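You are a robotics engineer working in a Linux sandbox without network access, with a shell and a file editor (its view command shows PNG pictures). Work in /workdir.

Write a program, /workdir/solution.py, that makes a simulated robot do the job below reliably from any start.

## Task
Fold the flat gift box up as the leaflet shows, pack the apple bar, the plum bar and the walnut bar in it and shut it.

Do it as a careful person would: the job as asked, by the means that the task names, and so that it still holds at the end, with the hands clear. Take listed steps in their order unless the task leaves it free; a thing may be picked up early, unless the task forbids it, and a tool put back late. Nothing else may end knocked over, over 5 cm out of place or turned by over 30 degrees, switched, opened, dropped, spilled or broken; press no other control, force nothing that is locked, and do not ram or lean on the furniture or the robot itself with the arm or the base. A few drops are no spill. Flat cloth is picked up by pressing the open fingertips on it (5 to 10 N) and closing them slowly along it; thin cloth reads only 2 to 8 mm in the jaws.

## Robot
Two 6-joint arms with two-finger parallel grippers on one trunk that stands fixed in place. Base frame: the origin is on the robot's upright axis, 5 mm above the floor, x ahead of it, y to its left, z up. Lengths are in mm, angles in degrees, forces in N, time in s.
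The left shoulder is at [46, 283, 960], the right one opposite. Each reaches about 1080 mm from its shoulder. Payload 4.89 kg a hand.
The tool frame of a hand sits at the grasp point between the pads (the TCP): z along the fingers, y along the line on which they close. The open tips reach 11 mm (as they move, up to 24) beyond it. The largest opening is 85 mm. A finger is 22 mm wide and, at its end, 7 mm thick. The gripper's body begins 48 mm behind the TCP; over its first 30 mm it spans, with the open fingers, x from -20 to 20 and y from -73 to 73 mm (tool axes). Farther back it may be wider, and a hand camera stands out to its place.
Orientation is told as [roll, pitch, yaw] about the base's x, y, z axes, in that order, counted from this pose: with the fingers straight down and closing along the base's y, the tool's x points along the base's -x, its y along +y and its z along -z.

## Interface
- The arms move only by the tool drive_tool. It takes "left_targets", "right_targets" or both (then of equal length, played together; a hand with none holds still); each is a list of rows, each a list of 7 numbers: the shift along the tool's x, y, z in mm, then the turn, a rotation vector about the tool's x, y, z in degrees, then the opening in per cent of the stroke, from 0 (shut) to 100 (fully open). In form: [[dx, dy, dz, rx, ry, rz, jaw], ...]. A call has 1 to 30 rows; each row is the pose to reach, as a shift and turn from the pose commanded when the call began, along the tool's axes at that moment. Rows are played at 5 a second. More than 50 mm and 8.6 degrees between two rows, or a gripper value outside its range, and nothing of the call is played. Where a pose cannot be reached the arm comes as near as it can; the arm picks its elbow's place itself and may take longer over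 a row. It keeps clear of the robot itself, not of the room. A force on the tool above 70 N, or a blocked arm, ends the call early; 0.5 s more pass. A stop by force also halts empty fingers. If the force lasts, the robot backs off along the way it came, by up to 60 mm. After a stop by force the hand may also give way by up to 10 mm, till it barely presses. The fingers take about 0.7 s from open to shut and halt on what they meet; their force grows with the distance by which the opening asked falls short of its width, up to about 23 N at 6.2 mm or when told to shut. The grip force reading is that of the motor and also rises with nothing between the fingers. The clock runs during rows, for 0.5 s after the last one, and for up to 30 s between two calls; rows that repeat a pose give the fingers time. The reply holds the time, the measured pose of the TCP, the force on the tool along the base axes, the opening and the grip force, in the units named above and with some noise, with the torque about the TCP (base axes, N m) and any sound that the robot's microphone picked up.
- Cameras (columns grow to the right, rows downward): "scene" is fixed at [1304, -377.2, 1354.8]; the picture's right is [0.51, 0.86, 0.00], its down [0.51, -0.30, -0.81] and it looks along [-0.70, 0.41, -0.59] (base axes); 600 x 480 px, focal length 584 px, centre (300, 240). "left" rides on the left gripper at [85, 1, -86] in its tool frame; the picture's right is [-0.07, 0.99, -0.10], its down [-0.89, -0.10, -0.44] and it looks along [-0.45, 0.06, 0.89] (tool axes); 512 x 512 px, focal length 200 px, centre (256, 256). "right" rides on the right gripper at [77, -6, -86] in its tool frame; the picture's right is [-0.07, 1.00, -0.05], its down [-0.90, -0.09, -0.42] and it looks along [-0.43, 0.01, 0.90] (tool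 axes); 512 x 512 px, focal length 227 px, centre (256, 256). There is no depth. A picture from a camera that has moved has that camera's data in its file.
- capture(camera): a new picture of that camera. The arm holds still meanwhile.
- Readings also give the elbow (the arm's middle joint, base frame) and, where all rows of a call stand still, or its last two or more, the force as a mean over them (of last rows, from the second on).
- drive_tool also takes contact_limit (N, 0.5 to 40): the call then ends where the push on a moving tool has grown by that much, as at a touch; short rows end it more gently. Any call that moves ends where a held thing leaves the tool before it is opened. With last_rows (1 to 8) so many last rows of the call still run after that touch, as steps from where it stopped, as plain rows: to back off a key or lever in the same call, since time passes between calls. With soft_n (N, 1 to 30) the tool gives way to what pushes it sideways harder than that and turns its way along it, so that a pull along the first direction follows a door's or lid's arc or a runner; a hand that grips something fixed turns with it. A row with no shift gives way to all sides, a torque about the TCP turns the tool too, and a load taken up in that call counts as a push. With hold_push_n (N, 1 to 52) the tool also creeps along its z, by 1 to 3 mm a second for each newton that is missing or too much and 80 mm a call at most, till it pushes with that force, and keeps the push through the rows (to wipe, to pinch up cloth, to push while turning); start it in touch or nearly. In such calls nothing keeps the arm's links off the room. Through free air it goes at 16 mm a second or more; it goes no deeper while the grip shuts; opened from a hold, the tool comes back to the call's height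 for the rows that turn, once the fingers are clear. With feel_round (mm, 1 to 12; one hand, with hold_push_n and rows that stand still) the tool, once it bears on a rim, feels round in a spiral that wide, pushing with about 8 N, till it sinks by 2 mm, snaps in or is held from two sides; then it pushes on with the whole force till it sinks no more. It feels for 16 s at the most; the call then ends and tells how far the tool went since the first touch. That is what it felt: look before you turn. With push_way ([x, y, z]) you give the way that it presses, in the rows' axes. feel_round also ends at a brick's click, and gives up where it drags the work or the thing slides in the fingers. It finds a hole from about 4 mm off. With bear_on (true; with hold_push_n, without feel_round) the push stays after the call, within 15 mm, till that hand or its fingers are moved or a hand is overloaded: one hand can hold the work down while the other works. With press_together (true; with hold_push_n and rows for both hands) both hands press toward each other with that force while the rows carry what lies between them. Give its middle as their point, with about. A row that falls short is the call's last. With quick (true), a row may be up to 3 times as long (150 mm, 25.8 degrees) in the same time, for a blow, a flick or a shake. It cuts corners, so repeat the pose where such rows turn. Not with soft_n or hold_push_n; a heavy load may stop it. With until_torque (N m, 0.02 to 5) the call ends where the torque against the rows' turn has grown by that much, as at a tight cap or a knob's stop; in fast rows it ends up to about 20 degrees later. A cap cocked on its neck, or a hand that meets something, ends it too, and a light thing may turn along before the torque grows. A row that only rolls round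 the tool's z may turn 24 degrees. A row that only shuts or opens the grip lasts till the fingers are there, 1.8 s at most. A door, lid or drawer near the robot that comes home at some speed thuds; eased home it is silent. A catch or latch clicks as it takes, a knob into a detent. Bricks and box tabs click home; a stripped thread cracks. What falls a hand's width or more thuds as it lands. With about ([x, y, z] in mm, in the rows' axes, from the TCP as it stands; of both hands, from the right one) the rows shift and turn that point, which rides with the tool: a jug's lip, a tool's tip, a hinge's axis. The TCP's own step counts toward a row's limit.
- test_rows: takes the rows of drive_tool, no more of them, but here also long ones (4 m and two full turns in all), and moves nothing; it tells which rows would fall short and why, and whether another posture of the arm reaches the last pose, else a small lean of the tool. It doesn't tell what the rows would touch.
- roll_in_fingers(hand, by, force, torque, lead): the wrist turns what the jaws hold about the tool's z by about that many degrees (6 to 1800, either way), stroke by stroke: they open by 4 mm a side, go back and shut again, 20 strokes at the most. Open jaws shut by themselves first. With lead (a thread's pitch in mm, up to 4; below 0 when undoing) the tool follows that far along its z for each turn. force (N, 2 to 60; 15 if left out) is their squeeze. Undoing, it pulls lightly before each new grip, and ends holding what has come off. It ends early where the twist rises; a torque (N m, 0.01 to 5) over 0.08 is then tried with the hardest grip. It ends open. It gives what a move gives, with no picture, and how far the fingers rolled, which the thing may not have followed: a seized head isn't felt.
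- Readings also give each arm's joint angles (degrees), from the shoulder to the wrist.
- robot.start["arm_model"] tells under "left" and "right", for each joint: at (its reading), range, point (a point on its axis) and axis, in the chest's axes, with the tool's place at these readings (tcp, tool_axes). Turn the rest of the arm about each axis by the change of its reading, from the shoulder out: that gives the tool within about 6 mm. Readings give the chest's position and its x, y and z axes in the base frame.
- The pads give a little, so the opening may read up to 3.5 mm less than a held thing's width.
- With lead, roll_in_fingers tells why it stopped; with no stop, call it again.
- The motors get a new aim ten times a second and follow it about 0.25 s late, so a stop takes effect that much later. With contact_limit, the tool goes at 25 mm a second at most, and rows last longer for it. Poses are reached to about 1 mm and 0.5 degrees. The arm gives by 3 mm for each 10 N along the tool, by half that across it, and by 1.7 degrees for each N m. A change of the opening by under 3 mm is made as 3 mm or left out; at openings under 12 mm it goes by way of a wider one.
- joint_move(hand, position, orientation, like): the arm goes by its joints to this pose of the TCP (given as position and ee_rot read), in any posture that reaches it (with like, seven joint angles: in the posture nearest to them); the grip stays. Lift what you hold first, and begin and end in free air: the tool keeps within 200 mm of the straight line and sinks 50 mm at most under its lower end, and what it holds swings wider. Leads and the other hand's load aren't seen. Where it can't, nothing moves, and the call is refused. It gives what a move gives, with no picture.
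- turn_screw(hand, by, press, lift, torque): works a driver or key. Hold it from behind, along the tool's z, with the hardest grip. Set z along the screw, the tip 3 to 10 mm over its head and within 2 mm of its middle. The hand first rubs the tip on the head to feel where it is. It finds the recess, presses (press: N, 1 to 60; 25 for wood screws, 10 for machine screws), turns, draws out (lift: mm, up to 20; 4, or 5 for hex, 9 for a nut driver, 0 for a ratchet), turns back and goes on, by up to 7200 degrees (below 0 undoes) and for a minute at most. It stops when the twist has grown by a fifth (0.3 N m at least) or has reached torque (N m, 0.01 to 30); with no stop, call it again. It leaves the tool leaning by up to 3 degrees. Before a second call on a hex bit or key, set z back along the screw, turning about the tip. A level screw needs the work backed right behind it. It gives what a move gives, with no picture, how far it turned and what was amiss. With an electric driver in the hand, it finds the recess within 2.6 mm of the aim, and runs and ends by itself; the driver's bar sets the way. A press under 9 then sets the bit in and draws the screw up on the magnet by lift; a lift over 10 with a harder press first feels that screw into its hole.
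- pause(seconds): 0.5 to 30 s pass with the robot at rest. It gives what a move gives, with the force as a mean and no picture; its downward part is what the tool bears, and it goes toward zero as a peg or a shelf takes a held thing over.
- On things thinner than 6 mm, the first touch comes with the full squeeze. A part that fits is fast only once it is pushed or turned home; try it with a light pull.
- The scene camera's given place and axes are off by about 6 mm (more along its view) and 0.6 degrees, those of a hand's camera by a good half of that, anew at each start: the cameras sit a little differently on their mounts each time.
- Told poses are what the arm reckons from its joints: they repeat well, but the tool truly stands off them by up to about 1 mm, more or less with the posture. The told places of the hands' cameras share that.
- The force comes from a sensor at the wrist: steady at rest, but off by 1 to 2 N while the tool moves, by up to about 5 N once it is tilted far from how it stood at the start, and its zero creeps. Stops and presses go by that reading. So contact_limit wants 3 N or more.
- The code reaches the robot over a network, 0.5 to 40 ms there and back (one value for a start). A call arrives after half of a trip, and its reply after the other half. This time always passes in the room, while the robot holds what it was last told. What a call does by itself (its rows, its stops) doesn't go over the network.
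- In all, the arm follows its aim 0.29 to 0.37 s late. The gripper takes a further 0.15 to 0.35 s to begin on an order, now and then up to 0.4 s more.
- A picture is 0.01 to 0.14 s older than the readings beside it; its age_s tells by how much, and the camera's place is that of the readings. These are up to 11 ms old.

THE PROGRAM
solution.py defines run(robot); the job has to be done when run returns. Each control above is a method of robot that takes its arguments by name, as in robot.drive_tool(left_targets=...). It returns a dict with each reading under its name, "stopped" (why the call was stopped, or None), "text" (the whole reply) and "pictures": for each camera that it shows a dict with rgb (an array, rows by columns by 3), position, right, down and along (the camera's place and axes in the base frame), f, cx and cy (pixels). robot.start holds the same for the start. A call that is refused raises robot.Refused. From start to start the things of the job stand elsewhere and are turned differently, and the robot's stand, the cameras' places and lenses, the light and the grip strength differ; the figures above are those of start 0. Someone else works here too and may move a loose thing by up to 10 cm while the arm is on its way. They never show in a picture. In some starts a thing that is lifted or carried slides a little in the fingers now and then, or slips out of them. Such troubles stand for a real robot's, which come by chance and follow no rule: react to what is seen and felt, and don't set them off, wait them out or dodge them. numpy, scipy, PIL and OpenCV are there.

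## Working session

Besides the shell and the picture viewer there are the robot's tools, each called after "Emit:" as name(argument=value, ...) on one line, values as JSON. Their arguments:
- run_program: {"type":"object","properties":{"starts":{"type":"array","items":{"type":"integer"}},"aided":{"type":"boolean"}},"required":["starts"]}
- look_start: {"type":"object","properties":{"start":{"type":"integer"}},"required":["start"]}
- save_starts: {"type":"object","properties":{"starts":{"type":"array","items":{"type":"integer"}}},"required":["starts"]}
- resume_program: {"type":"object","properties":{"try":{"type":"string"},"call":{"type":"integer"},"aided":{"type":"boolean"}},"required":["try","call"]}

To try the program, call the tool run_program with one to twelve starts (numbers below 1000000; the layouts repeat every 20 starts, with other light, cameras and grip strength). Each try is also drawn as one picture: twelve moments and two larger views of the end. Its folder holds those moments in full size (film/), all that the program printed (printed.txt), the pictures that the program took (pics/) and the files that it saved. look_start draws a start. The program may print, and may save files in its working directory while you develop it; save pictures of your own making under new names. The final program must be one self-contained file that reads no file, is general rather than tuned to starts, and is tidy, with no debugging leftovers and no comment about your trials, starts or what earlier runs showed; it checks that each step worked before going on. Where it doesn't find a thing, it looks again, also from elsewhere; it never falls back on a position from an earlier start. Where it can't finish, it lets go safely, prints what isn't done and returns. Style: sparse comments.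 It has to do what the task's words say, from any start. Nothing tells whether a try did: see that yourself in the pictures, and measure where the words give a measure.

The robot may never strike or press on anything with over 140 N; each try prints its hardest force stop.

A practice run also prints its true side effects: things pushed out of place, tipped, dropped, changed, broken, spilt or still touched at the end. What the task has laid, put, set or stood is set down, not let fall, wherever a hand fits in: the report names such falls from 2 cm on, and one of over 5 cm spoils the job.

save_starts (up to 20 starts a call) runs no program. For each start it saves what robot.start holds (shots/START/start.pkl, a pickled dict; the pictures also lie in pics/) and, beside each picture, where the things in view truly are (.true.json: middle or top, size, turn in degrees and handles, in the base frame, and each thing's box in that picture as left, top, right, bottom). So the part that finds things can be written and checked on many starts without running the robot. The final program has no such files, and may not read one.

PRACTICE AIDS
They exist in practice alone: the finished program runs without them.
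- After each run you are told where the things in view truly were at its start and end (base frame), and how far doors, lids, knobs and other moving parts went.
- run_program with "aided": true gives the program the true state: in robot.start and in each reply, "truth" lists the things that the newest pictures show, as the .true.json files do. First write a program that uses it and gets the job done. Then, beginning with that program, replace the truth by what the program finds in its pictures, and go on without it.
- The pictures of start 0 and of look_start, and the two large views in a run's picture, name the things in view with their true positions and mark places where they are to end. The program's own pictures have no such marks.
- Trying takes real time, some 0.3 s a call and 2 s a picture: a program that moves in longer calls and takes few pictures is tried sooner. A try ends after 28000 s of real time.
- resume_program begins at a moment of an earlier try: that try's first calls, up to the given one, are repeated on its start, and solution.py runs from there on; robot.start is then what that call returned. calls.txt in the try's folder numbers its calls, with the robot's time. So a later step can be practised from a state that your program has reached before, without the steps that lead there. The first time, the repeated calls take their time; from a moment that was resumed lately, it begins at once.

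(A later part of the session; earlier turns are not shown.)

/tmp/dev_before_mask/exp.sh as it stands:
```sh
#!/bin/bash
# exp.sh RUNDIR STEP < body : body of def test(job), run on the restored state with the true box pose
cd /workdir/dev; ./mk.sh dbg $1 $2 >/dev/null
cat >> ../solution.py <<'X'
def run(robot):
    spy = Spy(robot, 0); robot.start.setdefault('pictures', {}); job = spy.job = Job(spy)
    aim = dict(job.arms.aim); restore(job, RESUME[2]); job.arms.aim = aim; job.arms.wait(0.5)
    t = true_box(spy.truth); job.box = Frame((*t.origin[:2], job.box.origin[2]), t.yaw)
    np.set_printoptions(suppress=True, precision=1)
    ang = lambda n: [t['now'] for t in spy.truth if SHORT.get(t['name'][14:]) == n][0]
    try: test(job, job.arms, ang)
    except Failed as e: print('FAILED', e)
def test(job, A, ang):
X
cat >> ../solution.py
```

```bash
cd /workdir && cat dev/e_motion.py dev/g_bench.py
```

```text
# ---------------------------------------------------------------- motion

class Arms:
    def __init__(self, robot):
        self.robot, self.reply = robot, robot.start
        self.aim = {h: self.measured(h) for h in ("left", "right")}
        self.heard = ""

    def measured(self, hand):
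        rot = Rotation.from_euler("xyz", self.reply[hand + "_ee_rot"], degrees=True).as_matrix()
        return Pose(vec(*self.reply[hand + "_position"]), rot @ np.diag([-1.0, 1.0, -1.0]),
                    float(np.clip(self.reply[hand + "_finger_gap"], 0, FULL_GAP)))

    def force(self, hand):
        return vec(*self.reply[hand + "_wrist_force"])

    def tip(self, hand):
        now = self.measured(hand)
        return now.pos + now.rot[:, 2] * tip_reach(now.gap)

    def wait(self, seconds):
        self.reply = self.robot.pause(seconds=seconds)
        self.heard += self.reply["text"]

    def rows(self, paths, step):
        rows = {h: [] for h in paths}
        last = {h: self.aim[h] for h in paths}
        for i in range(max(map(len, paths.values()))):
            goal = {h: path[min(i, len(path) - 1)] for h, path in paths.items()}
            count = max(max(np.linalg.norm(goal[h].pos - last[h].pos) / step,
                            np.degrees(Rotation.from_matrix(last[h].rot.T @ goal[h].rot).magnitude()) / 8.3) for h in paths)
            count = max(1, int(np.ceil(count - 1e-6)))
            for h in paths:
                rows[h] += [between(last[h], goal[h], (k + 1) / count) for k in range(count)]
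            last = goal
        return rows

    def play(self, chunk, options):
        targets = {}
        for h, poses in chunk.items():
            start, self.aim[h] = self.aim[h], poses[-1]
            targets[h + "_targets"] = [
                [*map(float, (p.pos - start.pos) @ start.rot),
                 *map(float, Rotation.from_matrix(start.rot.T @ p.rot).as_rotvec(degrees=True)),
                 float(np.clip(100 * p.gap / FULL_GAP, 0, 100))] for p in poses]
        self.reply = self.robot.drive_tool(**targets, **options)
        self.heard += self.reply["text"]
        if self.reply["stopped"] or "short by" in self.reply["text"]:
            for h in self.aim if self.reply["stopped"] else chunk:
                self.aim[h] = self.measured(h)._replace(gap=self.aim[h].gap)
            return False
        return True

    def drive(self, paths, step=40.0, carrying=False, **options):
        """Move the hands through lists of poses. False if the move was cut short."""
        rows, before, shortfalls = self.rows(paths, step), dict(self.aim), 0
        for _ in range(40):
            done, count = 30, max(map(len, rows.values()))
            if not self.play({h: r[:30] for h, r in rows.items()}, options):
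                short = re.search(r"\(row (\d+):.*?short by ([\d.]+) mm", self.reply["text"])
                # Card that springs away from empty fingers stops both arms like a lost load.
                lost = re.search(r"row (\d+).*left the tool", self.reply["text"])
                if lost and not carrying:
                    done, rows = int(lost[1]) - 1, {h: rows.get(h, [before[h]] * count) for h in before}
                elif short and float(short[2]) < 25 and shortfalls < 8 and not self.reply["stopped"]:
                    done, shortfalls = int(short[1]), shortfalls + 1
                else:
                    return False
            if done >= count:
                return True
            rows = self.rows({h: r[done:] for h, r in rows.items()}, 45)
        return False

    def go(self, hand, *poses, step=40.0):
        if not self.drive({hand: list(poses)}, step):
            raise Failed(f"the {hand} hand was held up")

    def shift(self, hand, by, step=40.0):
        self.go(hand, moved(self.aim[hand], by), step=step)

    def grip(self, hand, gap):
        self.go(hand, *[self.aim[hand]._replace(gap=gap)] * 2)

    def press(self, hand, way, force, most, free=None):
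        """Creep along `way`, at most so many mm, until pushing with about `force`. Gives the push."""
        free = self.force(hand) if free is None else free
        gone, push = 0.0, (free - self.force(hand)) @ way
        while push < 0.8 * force and gone < most:
            stride = min(max(0.8, 0.36 * (force - push)), most - gone + 0.01)
            self.shift(hand, way * stride, step=3.0)
            gone += stride
            push = (free - self.force(hand)) @ way
        return push


# ---------------------------------------------------------------- the workplace

TABLE_GUESS = Frame((560, -80, 740), 0)
DOWNWARD = np.diag([-1.0, 1.0, -1.0])
LOOKOUTS = [((620, 120), (600, -240)), ((760, 200), (760, -120)), ((450, 60), (450, -300))]
PARKS = {"left": (430, 400), "right": (430, -480)}
HIGH = 1090.0


def apart(one, other):
    return np.linalg.norm(one.origin - other.origin) + 2 * abs(wrap(one.yaw - other.yaw))


class Bench:
    """Knows where things are, and takes the hands there."""

    def __init__(self, robot):
        self.arms, self.eyes = Arms(robot), Eyes(robot)
        self.views = [self.view(*item) for item in robot.start["pictures"].items()]
        self.box, self.folds, self.bars, self.table_corners = TABLE_GUESS, {}, {}, []
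        self.leaflet = self.table = self.hands = None

    def other(self, hand):
        return self.hands[hand is self.hands[0]]

    def strain(self, name, pos, rot, room=30):
        """How near poses come to the end of the reach or to the leaflet; 0 is comfortable."""
        arm = posture(name, pos, rot)
        gaps = (leaflet_gap(self.leaflet, arm.balls) - arm.radii).min(-1)
        # A tightly folded arm is not to bear on the table.
        bearing = pos[..., 2] < self.box.origin[2] + 25
        return (lack(arm.spare, 35) + 40 * lack(arm.spare, 14) + 3 * bearing * lack(arm.span, 250)
                + lack(gaps, room) + 20 * lack(gaps, room / 2)).sum(-1)

    def crowding(self, poses, but=None):
        """How near the fingers come to the bars on the table."""
        points = np.vstack([finger_points(p) for p in poses])
        return sum(20 * lack(bar_gap(bar, points).min(), 6) for name, bar in self.bars.items() if name != but)

    def route(self, name, goal, over):
        """A way to a pose with the fingertips at least so high, clear of the leaflet and the wrist's stop."""
        idle = next(posture(h, *aim[:2]) for h, aim in self.arms.aim.items() if h != name)
        routes, lowest = [], self.box.origin[2] + over + tip_reach(0)
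        ends = [raised(pose, lowest) for pose in (self.arms.aim[name], goal)]
        times = np.linspace(0, 1, 25)
        ramp = np.interp(times, [0, 1 / 6, 5 / 6, 1], [0, 1, 1, 0])
        for rise, profile, twist in product(sweep(0, HIGH + 50 - lowest, 65), (ramp, np.ones(25)), (0, 360, -360)):
            path = [raised(between(*ends, t, twist), lowest + rise * share) for t, share in zip(times, profile)]
            arm = posture(name, *stacked(path))
            cost = (self.strain(name, *stacked(path), 55) + lack(arms_gap(arm, idle), 15).sum() + 5 * rise
                    + 2 * abs(twist) + 1e7 * (np.abs(np.diff(arm.roll)).max() > 180))
            routes.append((cost, [ends[0], *(path[::4] if rise or twist else ends), goal]))
        return min(routes, key=lambda r: r[0])[1]

    def fly(self, name, goal, over=80):
        self.arms.go(name, *self.route(name, goal, over))

    def travel(self, hand, goal, over=80):
        self.fly(hand.name, self.box.place(goal), over)

    def go(self, hand, *poses, step=40.0):
        self.arms.go(hand.name, *map(self.box.place, poses), step=step)

    def attempt(self, hand, *poses, step=40.0):
        return self.arms.drive({hand.name: [self.box.place(p) for p in poses]}, step)

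    def go_both(self, poses_of, step=20.0):
        if not self.arms.drive({h.name: [self.box.place(p) for p in poses_of(h)] for h in self.hands}, step):
            raise Failed("the hands were held up")

    def park(self, name):
        goal = Pose(vec(*PARKS[name], HIGH), DOWNWARD, 0.0)
        if np.linalg.norm(self.arms.aim[name].pos - goal.pos) > 20:
            self.fly(name, goal, 90)

    def park_both(self):
        for name in PARKS:
            self.park(name)

    def view(self, camera, picture=None):
        """A camera's picture; the arms may stand right before the scene camera, and are blanked out there."""
        view = self.eyes.view(camera, picture)
        for name in PARKS if camera == "scene" else ():
            arm = posture(name, *self.arms.measured(name)[:2])
            view.hide(arm.balls[arm.radii > 40], arm.radii[arm.radii > 40] + 10)
        return view

    def look(self, *cameras):
        self.views = [self.view(c) for c in cameras or ("left", "right", "scene")]
        return self.views

    def look_around(self):
        """Yields the newest pictures, and then new ones from other places."""
        yield self.views
        for spots in LOOKOUTS:
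            self.park_both()
            for name, spot in zip(PARKS, spots):
                self.fly(name, Pose(vec(*spot, HIGH), DOWNWARD, FULL_GAP))
            yield self.look()

    def map_table(self):
        """Add the newest pictures to self.table, which tells how far points lie inside the table's edge."""
        self.table_corners += list(self.eyes.bare_table(self.views, self.box))
        grid = Grid(self.box.origin, 700, 5)
        inside = grid.depth(grid.cover([np.array(self.table_corners)])) + 20
        self.table = lambda points: grid.read(inside, points)

    def find_blank(self):
        flat = folded({})
        for views, half in ((views, half) for views in self.look_around() for half in (460, 680)):
            box = self.eyes.search(views, flat, TABLE_GUESS, half, 180)
            box = self.eyes.fit(views, box, flat, (35, 25, 12, 5), height_doubt=10, calibrate=True)
            if self.eyes.agreement(views, box, flat) > 0.55:
                self.eyes.learn_tones(views, box)
                self.box, self.hands = box, [Hand(name, box) for name in PARKS]
                self.leaflet = self.eyes.find_leaflet(views, box)
                self.map_table()
                if self.leaflet:
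                    return
        if not self.hands:
            raise Failed("the flat box is not to be seen")

    def survey(self):
        """Find the blank, the table's height and how the cameras sit."""
        flat, eyes = folded({}), self.eyes
        for _ in range(3):
            self.find_blank()
            sets = []
            for u, v, w, swing in ((115, 20, 200, 70), (105, 0, 110, 0), (85, -50, 55, 25)):
                for hand in sorted(self.hands, key=lambda h: h.s * self.box.local(self.arms.aim[h.name].pos)[0]):
                    camera = hand.out * cos(swing) - Y * hand.far * sin(swing)
                    self.travel(hand, BOX.pose((hand.s * u, hand.far * v, w), -UP, camera), 0)
                sets.append(self.look("left", "right"))
            height = self.feel_table()
            sets.append(self.look())
            if np.isnan(self.views[-1].at(self.box.world(rim_points(flat)))).mean() > 0.4:
                self.park_both()
                sets[-1].append(self.view("scene"))
            views = sum(sets, [])
            box = eyes.fit(views, Frame((*self.box.origin[:2], height), self.box.yaw), flat, (12, 6, 3), calibrate=True)
            if min(eyes.agreement(pictures, box, flat) for pictures in sets) > 0.55:
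                self.box = box
                eyes.learn_tones(views, box)
                for name in BAR_HUES:
                    self.spot_bar(name, views)
                return
        raise Failed("the flat box could not be measured")

    def feel_table(self):
        hand = min(self.hands, key=lambda h: self.strain(h.name, *stacked([self.box.place(h.at(50, 0, 0))])))
        self.travel(self.other(hand), self.other(hand).watching())
        self.travel(hand, hand.at(50, 0, CARD + 12), 40)
        if self.arms.press(hand.name, -UP, 8, 30) < 4:
            raise Failed("the table is not where it was seen")
        height = self.arms.tip(hand.name)[2] - CARD
        self.travel(hand, hand.watching())
        return height

    def seek(self, views):
        slabs, eyes = folded(self.folds), self.eyes
        starts = self.box, eyes.search(views, slabs, self.box, 450, 42)
        found = [eyes.fit(views, start, slabs, (25, 12, 5, 3)) for start in starts]
        shares = [eyes.agreement(views, box, slabs) - 0.2 * (apart(box, self.box) > 18) for box in found]
        return found[np.argmax(shares)] if max(shares) > 0.27 else None

    def seek_around(self):
        stands = dict(self.arms.aim)
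        for box in filter(None, map(self.seek, self.look_around())):
            self.park_both()
            for name, pose in stands.items():
                self.fly(name, pose)
            return box
        raise Failed("the box is lost from sight")

    def track(self, *cameras, held=False):
        """Measure the box anew; gives how far it has moved."""
        slabs, before = folded(self.folds), self.box
        box = self.eyes.fit(self.look(*cameras), before, slabs, (9, 4))
        if self.eyes.agreement(self.views, box, slabs) < 0.5:
            box = self.seek(self.look()) or (before if held else self.seek_around())
        self.box = box
        return apart(box, before)

    def shows(self, panel, otherwise):
        """Whether the newest pictures show a panel, against the table, where it would be with other crease angles."""
        slabs, seen, card = folded(self.folds), 8, 0
        points = face_points(folded({**self.folds, **otherwise})[panel])
        for view in self.views:
            eye = self.box.local(view.eye)
            behind = self.box.world(eye + (points - eye) * eye[2] / (eye[2] - points[:, 2:]))
            around = view.rays(view.project(self.box.world(points))[:, None] + square(2, 2)[:, :2]) @ self.box.axes
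            telling = ~strikes(slabs, eye, around).any(1) & (self.table(behind) > 25)
            seen += self.eyes.share([view], self.box.world(points), lambda *_: True) @ telling
            card += self.eyes.share([view], self.box.world(points), is_card) @ telling
        return card > seen / 2

    def spot_bar(self, name, views, middle=None, half=560):
        def allowed(points):
            x, y, _ = np.moveaxis(self.leaflet.local(points), -1, 0) if self.leaflet else -Y
            return (self.table(points) > 15) & ((y < 0) | (np.abs(x) > LEAFLET_HALF + 1.5 * y))

        middle = self.box.origin if middle is None else middle
        bar = self.eyes.find_bar(views, name, self.box, folded(self.folds), middle, half, allowed)
        if bar:
            self.bars[name] = bar
        return bar

    def best_place(self, pairs_of, shifts, turns, rests):
        """Where the box should lie for some work, and which hand should lead it."""
        self.map_table()
        rim, frames, efforts = rim_points(folded(self.folds), 25), [self.box], [0]
        for shift, angle in product(shifts, turns):
            way = [Frame(self.box.origin + t * shift, self.box.yaw + t * angle) for t in (0.25, 0.5, 0.75, 1)]
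            swept = np.array([frame.world(rim) for frame in way])
            if self.table(way[-1].world(rests)).min() > 0 and leaflet_gap(self.leaflet, swept).min() > 25:
                frames.append(way[-1])
                efforts.append(200 + np.linalg.norm(shift) + 2 * abs(angle)
                               + sum(3 * lack(bar_gap(bar, swept).min(-1), 5).sum() for bar in self.bars.values()))
        origins, axes = np.array([f.origin for f in frames]), np.array([f.axes for f in frames])
        costs = vec(efforts, efforts)
        for cost, lead in zip(costs, self.hands):
            arms, hands = [], (lead, self.other(lead))
            for hand, (pos, rot) in zip(hands, map(stacked, zip(*pairs_of(*hands)))):
                pos, rot = origins[:, None] + pos @ axes.transpose(0, 2, 1), axes[:, None] @ rot
                cost += self.strain(hand.name, pos, rot)
                cost += sum(lack(bar_gap(bar, pos + rot[..., 2] * 15), 22).sum(-1) for bar in self.bars.values())
                arms.append(posture(hand.name, pos, rot))
            cost += 5 * lack(arms_gap(*arms), 15).sum(-1)
        lead, place = np.unravel_index(costs.argmin(), costs.shape)
        return frames[place], self.hands[lead]

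    def way_to(self, place, pose):
        """A pose carried along with the box on its way to a place."""
        shift, angle = place.origin - self.box.origin, wrap(place.yaw - self.box.yaw)
        return [Frame(self.box.origin + t * shift, self.box.yaw + t * angle).place(pose) for t in np.linspace(0, 1, 9)]

    def easiest(self, poses_of):
        return min(self.hands, key=lambda hand: self.strain(hand.name, *stacked(poses_of(hand))))
```

```bash
cd /workdir && cat dev/a_core.py dev/b_blank.py dev/f_poses.py dev/z_dbg.py
```

```text
"""Fold a flat mailer box, pack three bars in it and shut it."""
import re
from collections import namedtuple
from itertools import product

import cv2
import numpy as np
from scipy.optimize import least_squares
from scipy.spatial.transform import Rotation

Pose = namedtuple("Pose", "pos rot gap")
X, Y, UP = np.eye(3)
FULL_GAP = 85.0


class Failed(Exception):
    pass


def vec(*a):
    return np.array(a, float)


def unit(v):
    return np.asarray(v, float) / np.linalg.norm(v)


def sin(deg):
    return np.sin(np.radians(deg))


def cos(deg):
    return np.cos(np.radians(deg))


def turn(axis, deg):
    return Rotation.from_rotvec(unit(axis) * deg, degrees=True).as_matrix()


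def wrap(deg, period=360.0):
    return (deg + period / 2) % period - period / 2


def sweep(first, last, step):
    return np.linspace(first, last, int(np.ceil(abs(last - first) / step)) + 1)


def lean(toward, deg):
    """Finger direction of a hand that leans this way from the vertical."""
    return -unit(toward) * sin(deg) - UP * cos(deg)


def tip_reach(gap):
    """How far the fingertips stand beyond the TCP at this opening."""
    return np.sqrt(57.5 ** 2 - (gap / 2 - 5.6) ** 2) - 33.0


def moved(pose, by):
    return pose._replace(pos=pose.pos + by)


def raised(pose, level):
    return moved(pose, UP * max(0, level - pose.pos[2]))


def between(a, b, t, twist=0.0):
    spin = Rotation.from_matrix(a.rot.T @ b.rot).as_rotvec()
    return Pose(a.pos + t * (b.pos - a.pos), a.rot @ Rotation.from_rotvec(t * spin).as_matrix() @ turn(UP, t * twist),
                a.gap + t * (b.gap - a.gap))


class Frame:
    """A level frame on the table."""

    def __init__(self, origin, yaw):
        self.origin, self.yaw = np.array(origin, float), float(yaw)
        self.axes = turn(UP, yaw)

    def world(self, p):
        return self.origin + np.asarray(p, float) @ self.axes.T

    def local(self, p):
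        return (np.asarray(p, float) - self.origin) @ self.axes

    def sub(self, p, yaw=0.0):
        return Frame(self.world(p), self.yaw + yaw)

    def place(self, pose):
        return Pose(self.world(pose.pos), self.axes @ pose.rot, pose.gap)

    def pose(self, point, fingers, camera, gap=0.0, offset=(0, 0, 0)):
        """Tool pose that puts the fingertips' middle (plus a tool-axes offset) at a local point."""
        z = unit(fingers)
        x = unit(camera - z * (z @ camera))
        rot = self.axes @ np.column_stack([x, np.cross(z, x), z])
        return Pose(self.world(point) - rot @ (vec(*offset) + UP * tip_reach(gap)), rot, gap)


# ---------------------------------------------------------------- the box's pattern
# Box frame: u across the base, v from the front wall toward the lid, w up from the table.

CARD = 3.0
SIDE_U, EAR_V, END_V, WALL = 81.5, 83.2, 86.6, 48.0
INNER_LENGTH = 52.3
LID_V, LID_LENGTH, WING_U, RIM = 134.6, 163.3, 77.0, 40.0
FLAP_V = LID_V + LID_LENGTH
Slab = namedtuple("Slab", "rot shift outline sure")


def pattern():
    """For each panel its parent, the way it points from its crease, and its flat outline."""
    def strip(v0, v1, u0, u1):
        return [(u0, v0), (u1, v1), (-u1, v1), (-u0, v0)]

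    panels = {
        "base": (None, Y, strip(-END_V, END_V, SIDE_U, SIDE_U)),
        "front": ("base", -Y, strip(-END_V, -134.5, 83, 83)),
        "top": ("front", -Y, strip(-134.5, -141.4, 79, 79)),
        "inner": ("top", -Y, strip(-141.4, -187, 79, 76)),
        "back": ("base", Y, strip(END_V, LID_V, SIDE_U, SIDE_U)),
        "lid": ("back", Y, strip(LID_V, FLAP_V, WING_U, WING_U)),
        "flap": ("lid", Y, strip(FLAP_V, FLAP_V + RIM, 72, 61)),
    }
    wing = [(77, 140), (91, 147), (103, 159), (112, 173), (117, 187), (117, 277), (77, 293)]
    for s in (1, -1):
        panels["side", s] = ("base", X * s, [(s * SIDE_U, EAR_V), (s * 129.5, EAR_V),
                                             (s * 129.5, -EAR_V), (s * SIDE_U, -EAR_V)])
        panels["wing", s] = ("lid", X * s, [(s * u, v) for u, v in wing])
        for e, end in ((1, 138), (-1, 142)):
            ear = [(84.5, EAR_V), (128, EAR_V), (128, end - 16), (118, end), (84.5, end)]
            panels["ear", s, e] = (("side", s), Y * e, [(s * u, e * v) for u, v in ear])
    return panels


PANELS = pattern()


def folded(folds):
    """Where each panel lies in the box frame at these crease angles."""
    slabs = {None: Slab(np.eye(3), np.zeros(3), None, True)}
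    for name, (parent, outward, outline) in PANELS.items():
        angle, on = folds.get(name, 0), slabs[parent]
        hinge, spin = vec(*outline[0], CARD / 2), turn(np.cross(outward, UP), angle)
        slabs[name] = Slab(on.rot @ spin, on.shift + on.rot @ (hinge - spin @ hinge),
                           cv2.convexHull(np.float32(outline))[:, 0].astype(float), on.sure and angle in (0, 90))
    del slabs[None]
    return slabs


def on_slab(slab, flat, w=CARD / 2):
    return np.c_[flat, np.full(len(flat), w)] @ slab.rot.T + slab.shift


def within(outline, flat):
    edges, to = np.roll(outline, -1, 0) - outline, flat[..., None, :] - outline
    return (edges[:, 0] * to[..., 1] - edges[:, 1] * to[..., 0] >= -1e-6).all(-1)


def along_outline(outline, step):
    """Points along a polygon's edges, and the edges' directions there."""
    points, ways = [], []
    for a, b in zip(outline, np.roll(outline, -1, 0)):
        count = int(np.linalg.norm(b - a) / step) + 1
        points += [a + (b - a) * (i + 0.5) / count for i in range(count)]
        ways += [unit(b - a)] * count
    return np.array(points), np.array(ways)


def rim_points(slabs, step=10):
    return np.vstack([on_slab(s, along_outline(s.outline, step)[0]) for s in slabs.values()])


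def face_points(slab, step=5):
    (u0, v0), (u1, v1) = slab.outline.min(0), slab.outline.max(0)
    flat = np.mgrid[u0 + 3:u1 - 2:step, v0 + 3:v1 - 2:step].reshape(2, -1).T
    return on_slab(slab, flat[within(slab.outline, flat)])


def strikes(slabs, eye, rays):
    """Which rays from the eye (box frame) may meet the card; panels at an unsure angle count as thick."""
    struck = np.zeros(rays.shape[:-1], bool)
    for slab in slabs.values():
        origin, ways = (eye - slab.shift) @ slab.rot, rays @ slab.rot
        for w in (0, CARD / 2, CARD) if slab.sure else (-8, CARD / 2, CARD + 8):
            far = (w - origin[2]) / (ways[..., 2] + 1e-12)
            struck |= (far > 0) & within(slab.outline, origin[:2] + far[..., None] * ways[..., :2])
    return struck


# ---------------------------------------------------------------- hand poses, in the box frame

BOX = Frame((0, 0, 0), 0)


class Crease:
    """A crease whose panel is worked with the side of the shut fingers; x points out over the flat panel."""

    def __init__(self, foot, yaw, length, camera, tilt=0.0):
        self.frame, self.length, self.camera, self.tilt = Frame(foot, yaw), length, camera, tilt

    def finger(self, out, up, tilt=0.0):
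        """The fingertips' edge that faces the crease at (out, up) from its foot."""
        return self.frame.pose((out, 0, up), lean(X, tilt), self.camera, 0.0, self.camera * (-11, -7, 0))

    def beside(self, up=0.0):
        return self.finger(self.length + 4, up)

    def prying(self, angle, slack, force):
        """The aim that keeps up the push on the edge, given how far the arm gave way at the table."""
        return self.finger((self.length + slack[0]) * cos(angle) - 3 * sin(angle),
                           (self.length - 0.27 * force) * sin(angle) + slack[2] + 2 * cos(angle))

    def scooping(self, angle):
        return self.finger((self.length - 5) * cos(angle), max(2, self.length * sin(angle) - 11))

    def holding(self, angle, lag=11.0):
        """The panel held at this angle, the fingertips `lag` short of its edge."""
        tilt = np.interp(angle, [70, 140], [0, self.tilt])
        edge = self.length * vec(cos(angle), sin(angle)) + CARD / 2 * vec(sin(angle), 1 - cos(angle))
        back = min(tilt, 90 - angle)
        return self.finger(*(edge - lag * vec(sin(back), cos(back))), tilt)


class Hand:
    """s is the sign of u on this hand's side of the box, far the sign of v away from the robot."""

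    def __init__(self, name, box):
        self.name, self.far = name, 1 if box.axes[0, 1] > 0 else -1
        self.s = self.far if name == "right" else -self.far
        self.out = X * self.s

    def at(self, u, v, w):
        return BOX.pose((self.s * u, v, w), -UP, self.out)

    def watching(self, v=0.0):
        return self.at(135, v, 95)

    def holding(self, u, v, w, gap=45.0):
        return BOX.pose((self.s * u, v, w), lean(self.out, 25), self.out, gap, (11, 0, 0))

    def side(self, v=0.0):
        return Crease((self.s * SIDE_U, v, 0), 90 - 90 * self.s, WALL, X, 20)

    def inner(self, u=0.0):
        return Crease((self.s * u, -END_V - WALL, 0), -90, INNER_LENGTH, X * self.far)

    def wing(self, v=0.0):
        return Crease((self.s * WING_U, 230 + v, 0), 90 - 90 * self.s, RIM, X, 10)

    def flap(self, u=0.0):
        return Crease((self.s * (15 + u), FLAP_V, 0), 90, RIM, -X * self.far)

    def at_ear(self, end, angle, w=26.0):
        along, normal = vec(-self.s * sin(angle), end * cos(angle), 0), vec(self.s * cos(angle), end * sin(angle), 0)
        clear = CARD / 2 + 11 * abs(normal[0]) + 9 * abs(normal[1])
        crease = vec(self.s * (SIDE_U + 0.105 * w), end * EAR_V, w)
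        return BOX.pose(crease + along * 42 + normal * clear, lean(self.out, 6), self.out)

    def at_front(self, out, up, gap=0.0, tilt=0.0, u=24.0):
        """The outer pad's lower edge at (out, up) from the front crease."""
        return BOX.pose((self.s * u, -END_V - out, up + 1), lean(-Y, tilt) - self.out * 0.2, self.out,
                        gap, (0, self.s * gap / 2, 0))

    def astride(self, w, gap):
        return BOX.pose((self.s * SIDE_U, 0, w), -UP, -Y * self.far, gap)

    def round_side(self, angle, w, gap):
        """Astride the side wall while the tray is tipped up by this angle about the back wall's crease."""
        hinge, spin = vec(0, END_V, CARD / 2), turn(X, -angle)
        return BOX.pose(hinge + spin @ (vec(self.s * SIDE_U, -5, w) - hinge), spin @ lean(-Y, 37), -Y * self.far, gap)

    def on_rim(self, w):
        return BOX.pose((self.s * 45, -EAR_V, w), lean(self.out * 0.4 - Y, 35), self.out)

    def off_rim(self):
        return [between(moved(self.on_rim(80), self.out * 40), self.at(135, -EAR_V, 85), t) for t in (0, 0.5, 1)]

    def round_flap(self, angle, w, gap, slack=0.0):
        """Astride the standing flap while the lid and back wall are lifted by this angle."""
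        hinge, spin = vec(0, END_V, CARD / 2), turn(X, angle)
        return BOX.pose(hinge + spin @ (vec(self.s * 40, FLAP_V + slack, w) - hinge), spin @ -UP, self.out, gap)

    def behind_lid(self, angle):
        return Crease((self.s * 55, END_V, 0), 90, WALL + LID_LENGTH, -X * self.far).holding(angle, 20)

    def behind_back(self, out, up):
        return Crease((self.s * 25, END_V + CARD / 2, 0), 90, WALL, -X * self.far).finger(out, up)

    def over_wing(self, ajar, u, spread=1.0):
        """One finger on the lid that stands so far ajar, the other beside its wing, u from the middle."""
        gap, skew = 50 * spread, 27 * spread
        along, normal = vec(0, -cos(ajar), sin(ajar)), vec(0, sin(ajar), cos(ajar))
        across = self.out * cos(skew) - normal * sin(skew)
        corner = vec(self.s * u, END_V, CARD / 2 + WALL) + along * 132 + normal * (CARD / 2 - gap * sin(skew))
        way = self.s * self.far
        return BOX.pose(corner, across * across[2] - UP, np.cross(across, UP) * way, gap, (11 * self.far, -way * gap / 2, 0))

    def over_flap(self, ajar, beyond):
        """One finger on the lid, the other before its flap, so far beyond the flap's crease."""
        gap, skew = 52, 25
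        along, normal = vec(0, -cos(ajar), sin(ajar)), vec(0, sin(ajar), cos(ajar))
        corner = (vec(self.s * 30, END_V, CARD / 2 + WALL) + along * (LID_LENGTH + beyond)
                  + normal * (CARD / 2 - gap * sin(skew)))
        return BOX.pose(corner, lean(-Y, skew - ajar) - self.out * 0.15, self.out, gap, (11, self.s * gap / 2, 0))


def tray_pairs(lead, aid):
    """The far-flung poses of the work on the tray, as the two hands take them together."""
    def alone(hand):
        return [hand.side().beside(), *[hand.at_ear(end, angle) for end in (1, -1) for angle in (-42, 20)]]

    front = [lead.inner().beside(), lead.inner().beside(70), lead.at_front(124, 4), lead.at_front(75, 88, 50, 28),
             lead.at_front(85, 80, 70, 42), lead.at_front(45, 32, 70, 42)]
    return ([(pose, aid.holding(25, 0, 0)) for pose in alone(lead)] + [(lead.holding(25, 0, 0), pose) for pose in alone(aid)]
            + [(pose, aid.holding(35, 36, 0)) for pose in front] + [(lead.at_front(1, 19), aid.holding(58, -EAR_V, WALL))])


def lid_pairs(lead, aid):
    pinned = [lead.round_side(0, 80, 0), *[lead.round_side(angle, 28, 0) for angle in (0, 25, 90)],
              lead.wing().beside(), lead.flap().beside()]
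    return [*[(lead.holding(25, 200, 0), pose) for pose in (aid.wing().beside(), aid.wing().holding(140))],
            *[(pose, aid.holding(25, 200, 0)) for pose in pinned], (lead.watching(), aid.watching())]


def shutting_pairs(lead, aid):
    rear = [lead.round_flap(55, 18, 0), *map(lead.behind_lid, (8, 35, 60, 90))]
    return [(lead.flap().beside(75), aid.on_rim(80)), *[(pose, aid.on_rim(WALL)) for pose in rear],
            *[(lead.over_wing(58, 105), pose) for pose in aid.off_rim()], (lead.watching(), aid.watching()),
            (lead.over_wing(58, 105), aid.over_wing(68, 150)), (lead.over_wing(18, 86), aid.over_wing(18, 86)),
            (lead.over_wing(18, 86), aid.over_flap(18, 25)), (lead.behind_back(0, 30), aid.over_flap(18, -6)),
            (lead.behind_back(0, 30), aid.over_flap(0, 25))]


# ---- dev only
import pickle, sys
SHORT = {'right side':'RS','left side':'LS','right front ear':'RFE','left front ear':'LFE','right back ear':'RBE','left back ear':'LBE','front wall':'FW','wall top':'WT','inner wall':'IW','back wall':'BW','lid':'LID','lid flap':'FLAP','right lid wing':'RW','left lid wing':'LW'}
def f1(v): return '('+','.join(f'{x:.1f}' for x in v)+')'
def log(*a):
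    with open('log.txt','a') as f: print(*a, file=f)
def true_box(T):
    T = {t['name'].replace('flat gift box','').strip(): t for t in T}
    ref = {'right side':(81.5,0),'left side':(-81.5,0),'front wall':(0,-86.6),'back wall':(0,86.6)}
    A = [(0,0)]+[ref[n] for n in ref if n in T]; Bp = [T['']['centre'][:2]]+[T[n]['pivot'][:2] for n in ref if n in T]
    ys = [T['']['yaw']]
    A, Bp = np.array(A,float), np.array(Bp,float)
    a, b = A-A.mean(0), Bp-Bp.mean(0)
    yaw = T['']['yaw']
    if len(A) > 2: yaw += wrap(np.degrees(np.arctan2((a[:,0]*b[:,1]-a[:,1]*b[:,0]).sum(), (a*b).sum()))-yaw)*.6
    o = Bp.mean(0)-turn(UP,yaw)[:2,:2]@A.mean(0)
    z = (T['']['centre'][2]+sum(T['']['foot_top_z']))/3-1.5
    return Frame((*o,z), yaw)
class Spy:
    def __init__(s, robot, n=0):
        s.r, s.start, s.Refused, s.n = robot, robot.start, robot.Refused, n
        s.job = None; s.seen = {}; s.truth = robot.start.get('truth')
    def __getattr__(s, name):
        def call(**kw):
            r = getattr(s.r, name)(**kw); s.n += 1
            fr = sys._getframe(1)
            while fr.f_back and (type(fr.f_locals.get('self')).__name__ != 'Job' or fr.f_code.co_name in ('go','fly','travel','go_both','attempt','look','<listcomp>')) and fr.f_code.co_name not in ('run','main'): fr = fr.f_back
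            line = f"{s.n} {fr.f_code.co_name}"
            B = s.job.box if s.job and s.job.box else Frame((0,0,0),0)
            if name == 'capture': line += ' cap '+kw['camera']
            if name == 'test_rows':
                log(line, r['text'][:200]); return r
            if 'left_position' in r and name != 'capture':
                line += f" {r['time_s']:.0f}s"
                for h in ('left','right'):
                    if h+'_targets' in kw or name != 'drive_tool':
                        R = Rotation.from_euler('xyz', r[h+'_ee_rot'], degrees=True).as_matrix() @ np.diag([-1.,1,-1])
                        g = r[h+'_finger_gap']
                        line += f" {h[0]}{f1(B.local(vec(*r[h+'_position'])+R[:,2]*tip_reach(g)))} F{f1(vec(*r[h+'_wrist_force'])@B.axes)}" + (f" g{g:.0f}" if g > 1 else '')
            if r.get('truth'):
                s.truth = r['truth']; line += ' |'
                for t in r['truth']:
                    n = t['name'].replace('flat gift box','').strip()
                    if n in ('', 'leaflet') or n.endswith(' bar'):
                        c = B.local(t['centre']); k = 'LEAF' if n == 'leaflet' else n[:1] or 'B'
                        v = vec(*c, wrap(t['yaw']-B.yaw), t['tilt']); txt = f"{k}({c[0]:.0f},{c[1]:.0f},{c[2]:.0f},{v[3]:.0f}d"+(f",tilt{t['tilt']}" if t['tilt'] else '')+')'
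                        if n: v = vec(*t['centre'], t['yaw'], t['tilt']); s.seen.setdefault(k, v)
                    elif 'now' in t: k = SHORT[n]; v = vec(t['now']); txt = f"{k}={t['now']:.0f}"
                    else: continue
                    if np.abs(v-s.seen.get(k, 0)).max() > (.9 if len(v) == 1 else 1.3): s.seen[k] = v; line += ' '+txt
            extra = [l[:160] for l in r['text'].split('\n') if not l.startswith(('left_','right_','time_s','chest','left joints','right joints'))] if name != 'capture' else []
            log(line, *extra)
            return r
        return call

def spy_on(cls, name, fmt):
    f = getattr(cls, name)
    def g(self, *a, **k):
        r = f(self, *a, **k); log('  ', name, fmt(self, r, *a)); return r
    setattr(cls, name, g)
def box_err(j):
    T = j.arms.robot.truth
    if not T or not any(t['name']=='flat gift box' for t in T): return ''
    t = true_box(T); return 'err'+f1([*j.box.local(t.origin), wrap(t.yaw-j.box.yaw)]).replace('.',"'")
def bar_err(j, r, name):
    if not r: return name+' None'
    t = [t for t in j.arms.robot.truth or [] if t['name']==name+' bar']
    return f"{name} {r.length:.0f}x{r.width:.0f} "+(f1([*r.frame.local(t[0]['centre'])[:2], wrap(t[0]['yaw']-r.frame.yaw,180)]) if t else '')
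spy_on(Eyes, 'agreement', lambda s, r, *a: f'{r:.2f}')
spy_on(Bench, 'shows', lambda s, r, *a: f'{a[0]} {r}')
spy_on(Bench, 'track', lambda s, r, *a: f'{r:.1f} '+box_err(s))
spy_on(Bench, 'survey', lambda s, r, *a: box_err(s)+str({k: v.round(1).tolist() for k, v in s.eyes.errors.items()}))
spy_on(Bench, 'spot_bar', lambda s, r, n, *a: bar_err(s, r, n))
spy_on(Bench, 'best_place', lambda s, r, *a: f"{f1(r[0].origin-s.box.origin)} {r[0].yaw-s.box.yaw:.0f} {r[1].name}")
def dump(j):
    F = lambda f: f and (f.origin.tolist(), f.yaw); L = lambda d: {k: v.tolist() for k, v in d.items()}
    return dict(box=F(j.box), leaflet=F(j.leaflet), folds=j.folds, bars={k: (F(b.frame), b.length, b.width, b.whole) for k, b in j.bars.items()}, packed=list(j.packed), corners=np.round(j.table_corners).tolist(), width=j.bar_width,
                errors=L(j.eyes.errors), card=L(j.eyes.card), table=L(j.eyes.table), lead=j.lead and j.lead.name, aim={h: (a.pos.tolist(), a.rot.tolist(), float(a.gap)) for h, a in j.arms.aim.items()})
def restore(j, d):
    A = lambda d: {k: np.array(v) for k, v in d.items()}
    j.box, j.leaflet, j.folds, j.packed, j.bar_width = Frame(*d['box']), Frame(*d['leaflet']), d['folds'], d['packed'], d['width']
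    j.bars = {k: Bar(Frame(*b[0]), *b[1:]) for k, b in d['bars'].items()}
    j.eyes.errors, j.eyes.card, j.eyes.table = A(d['errors']), A(d['card']), A(d['table'])
    j.hands = [Hand(n, j.box) for n in PARKS]; j.lead = j.hands[d['lead'] == 'right']; j.aid = j.other(j.lead)
    j.arms.aim = {h: Pose(np.array(a[0]), np.array(a[1]), a[2]) for h, a in d['aim'].items()}
    j.table_corners = d.get('corners', []); j.look(); j.map_table()
RESUME, LAST = None, 99
def run(robot):
    spy = Spy(robot, RESUME[1] if RESUME else 0)
    if RESUME: robot.start.setdefault('pictures', {})
    job = spy.job = Job(spy)
    if RESUME: restore(job, RESUME[2])
    try:
        for k, (what, step) in enumerate(job.steps()):
            if (RESUME and k < RESUME[0]) or k > LAST: continue
            log('STEP', k, spy.n, what)
            with open('states.txt', 'a') as f: print(repr((k, spy.n, dump(job))), file=f)
            step()
        log('DONE')
    except (Failed, robot.Refused) as e: log('FAILED', e); print('FAILED', e)
    job.stand_clear(); job.look('scene', 'right')
    log('END', ' '.join(f'{k}={v[0]:.0f}' for k, v in spy.seen.items() if len(v) == 1))
```

```bash
cd /workdir && grep -n " pry \| approach " runs/081_start545/log.txt | cut -c1-220 | tail -90; cat dev/prys.py; cat dev/sm; cat dev/drop.sh
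```

```text
103:71 pry 101s l(-145.0,-45.7,40.3) F(-0.5,-0.4,0.3) |
104:72 approach 102s l(-144.3,-44.9,2.0) F(-0.3,0.5,0.0) |
105:73 approach 103s l(-144.7,-44.7,0.5) F(-0.3,0.3,4.4) |
106:74 pry 105s l(-137.3,-44.6,0.3) F(-18.5,-2.0,4.1) | B(2,1,2,0d)
107:75 pry 106s l(-135.4,-44.3,0.2) F(-19.8,-0.5,4.0) | B(4,1,2,0d)
108:76 pry 107s l(-134.5,-44.6,0.4) F(-22.9,-1.3,4.1) |
109:77 pry 111s l(-112.2,-44.8,32.9) F(-0.9,-0.1,-0.9) | B(6,2,2,1d) LS=6
130:92 pry 128s l(-144.5,-45.2,40.2) F(-0.2,0.7,0.3) |
131:93 approach 129s l(-144.7,-45.3,1.6) F(-0.7,-0.1,-0.4) |
132:94 approach 131s l(-144.6,-44.7,-0.0) F(-0.2,0.2,4.7) |
133:95 pry 133s l(-136.4,-45.1,0.3) F(-20.2,-2.8,5.8) | B(3,2,2,1d)
134:96 pry 134s l(-133.7,-45.4,0.4) F(-23.6,-3.7,7.1) | B(6,2,2,1d)
135:97 pry 135s l(-133.5,-45.4,0.5) F(-23.8,-1.9,6.6) |
136:98 pry 139s l(-113.9,-44.4,32.5) F(-9.2,-0.1,3.3) | LS=55
163:118 pry 170s r(144.3,0.0,40.6) F(0.3,0.5,0.0) |
164:119 approach 171s r(144.6,-0.5,2.0) F(-0.5,-0.2,0.5) |
165:120 approach 172s r(144.0,-0.3,0.1) F(-1.2,-2.1,6.0) |
166:121 pry 174s r(138.5,-0.2,0.4) F(21.1,1.5,0.6) |
167:122 pry 179s r(120.1,0.4,38.2) F(14.6,-2.2,12.1) | B(-1,1,2,1d) RS=52
254:186 pry 297s l(-0.2,-201.7,39.8) F(0.4,0.1,0.3) |
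255:187 approach 298s l(-0.4,-201.6,1.9) F(-0.3,-0.3,1.1) |
256:188 approach 299s l(0.3,-201.7,0.1) F(-0.2,-0.9,4.3) |
257:189 pry 302s l(0.3,-195.7,0.3) F(-2.2,-15.9,4.2) | B(2,3,2,-0d)
258:190 pry 302s l(-0.0,-193.9,0.4) F(-3.5,-15.0,4.6) | B(2,5,2,-0d)
259:191 pry 303s l(0.2,-193.0,0.2) F(-2.7,-18.8,4.9) |
260:192 pry 308s l(0.0,-163.5,44.9) F(-1.3,-5.3,7.4) | B(2,7,2,-0d) IW=58 WT=10
357:266 pry 446s r(131.4,230.6,39.7) F(-0.7,-0.3,-0.4) |
358:267 approach 448s r(131.8,230.0,2.0) F(-0.2,-0.5,0.2) |
359:268 approach 449s r(131.4,230.5,-0.5) F(-0.5,-2.0,7.2) |
360:269 pry 451s r(125.5,231.2,-0.1) F(16.2,0.1,2.1) |
361:270 pry 452s r(122.9,232.0,-0.2) F(17.9,3.2,1.2) | B(-0,1,5,1d,tilt2)
362:271 pry 454s r(118.6,231.8,-0.4) F(10.6,1.1,2.6) | B(-3,0,5,1d,tilt2)
363:272 pry 458s r(101.7,230.4,25.3) F(-0.1,-0.4,-0.5) | B(-5,-1,5,1d,tilt2) RW=1
385:288 pry 474s r(131.4,230.4,39.7) F(-0.3,-0.6,-0.4) | B(3,1,5,1d,tilt2)
386:289 approach 475s r(131.7,229.5,1.7) F(-0.5,-0.6,-0.1) |
387:290 approach 476s r(131.8,230.2,-0.2) F(0.1,-0.5,6.0) |
388:291 pry 479s r(125.6,230.6,0.1) F(21.6,1.4,1.8) |
389:292 pry 480s r(124.6,231.5,0.1) F(24.5,3.9,0.9) |
390:293 pry 484s r(108.9,231.2,30.7) F(14.8,1.3,12.3) | RW=54
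402:302 pry 500s r(14.2,352.6,39.5) F(-0.6,-0.6,-0.5) |
403:303 approach 502s r(14.7,352.3,1.7) F(-0.9,-0.5,-0.2) |
404:304 approach 503s r(14.8,352.7,-0.4) F(0.1,-0.3,5.0) |
405:305 pry 505s r(17.0,345.7,1.2) F(3.2,21.9,-0.5) | B(2,-2,5,-0d,tilt2) FLAP=2
406:306 pry 509s r(14.7,325.3,25.2) F(-0.3,-0.3,-0.1) | FLAP=6
443:331 pry 534s r(15.2,352.5,39.6) F(-0.0,-0.9,0.2) | B(2,-3,6,0d,tilt3)
444:332 approach 536s r(14.9,352.7,1.9) F(-0.5,-0.0,-0.2) |
445:333 approach 537s r(14.5,352.9,-0.4) F(-0.3,-3.6,5.1) |
446:334 pry 539s r(15.4,344.2,1.2) F(-0.4,19.0,0.9) | FLAP=9
447:335 pry 540s r(16.8,342.1,1.8) F(2.3,23.4,1.9) | B(0,-6,6,0d,tilt3) BW=3
448:336 pry 545s r(15.2,323.8,25.4) F(-0.7,3.5,0.9) | FLAP=60
474:355 pry 572s l(-132.7,229.8,40.0) F(-0.4,-0.6,0.7) | B(-3,-0,7,-0d,tilt3)
475:356 approach 574s l(-132.1,229.7,1.2) F(-0.9,-0.5,0.4) |
476:357 approach 575s l(-132.3,230.4,0.0) F(-0.4,0.6,5.4) |
477:358 pry 578s l(-125.9,231.2,0.4) F(-20.6,-1.3,5.4) |
478:359 pry 578s l(-124.7,232.0,0.4) F(-23.3,-0.3,5.2) |
479:360 pry 583s l(-106.7,231.5,27.2) F(-8.3,1.0,2.9) | LW=56
import re,sys,glob
for d in sorted(sum([glob.glob(f'/workdir/runs/{a}*') for a in sys.argv[1:]],[])):
    L=[l for l in open(d+'/log.txt') if re.match(r'\d+ (pry|butt|attempt) ',l)]; out=[]; prev=None
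    for l in L:
        m=re.search(r' ([lr])\(([^)]*)\) F\(([^)]*)\)',l); p=eval(m[2]); F=eval(m[3])
        if prev and prev[0][2]<4 and 15<p[2]<48:
            q,G=prev; k='S' if abs(q[1])<60 else 'I' if q[1]<0 else 'W' if q[1]<300 else 'F'
            h=max(abs(G[0]),abs(G[1])); ok=sum(x*x for x in F)>6
            out.append(f"{k}{m[1]}{h:.0f}/{G[2]:.0f}"+('+' if ok else 'X'))
        prev=p,F
    print(d[14:],' '.join(out))
#!/bin/bash
# sm [run number]: one summary per start
cd /workdir; date +%T; n=${1:-$(ls runs | tail -1 | cut -c1-3)}
for d in runs/${n}_*; do L=$d/log.txt
 echo "${d#runs/} $(grep -h STEP $L | tail -1 | cut -d' ' -f2) $(grep -h 'FAILED\|DONE' $L | tr '\n' ' ')$(grep -h '^END' $L | tr ' ' '\n' | awk -F= 'NF>1&&($2<87||$2>93){printf $0" "} NF>1{n++} END{printf "n"n}')$(for k in a p w; do grep -o " $k([^)]*)" $L | tail -1 | tr -d '\n'; done) BW$(sed -n '/^STEP 4/,/^STEP 5/p' $L | grep -o 'BW=[0-9]*' | cut -c4- | sort -n | tail -1) pry$(grep -c ' pry ' $L) take$(grep -c ' take ' $L) $(grep -o 'out of reach\|thud\|LEAF\|leant\|passed its limit\|ease_tabs\|shows.*True\|seek_around\|look_around' $L | sort | uniq -c | tr -s ' \n' ' ')"; done
#!/bin/bash
# drop.sh RUNDIR "[(u,v,yaw),...]" : pack all bars, letting each fall once at the given box-frame place
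cd /workdir/dev; ./exp.sh $1 6 <<X
    drops = dict(zip(BAR_HUES, $2)); carry = job.carry
    def dropping(grasp):
        name = list(BAR_HUES)[len(job.packed)]; d = drops.pop(name, None)
        if not d: return carry(grasp)
        h = grasp.hand.name; job.carrier = h
        A.drive({h: job.route(h, job.grasp_pose(job.box.sub((d[0], d[1], 0), d[2]), grasp, grasp.put_camera, 68, 0), 72)}, step=30, carrying=True)
        A.grip(h, 55); A.shift(h, UP * 20); A.grip(h, 0); log('DROPPED', name, d); job.release()
    job.carry = dropping
    for n in BAR_HUES: log('STEP', 6, n); job.pack(n)
    job.look(); log('DONE')
X
grep "^(6, " ../runs/$1/states.txt | cut -c1-10
```

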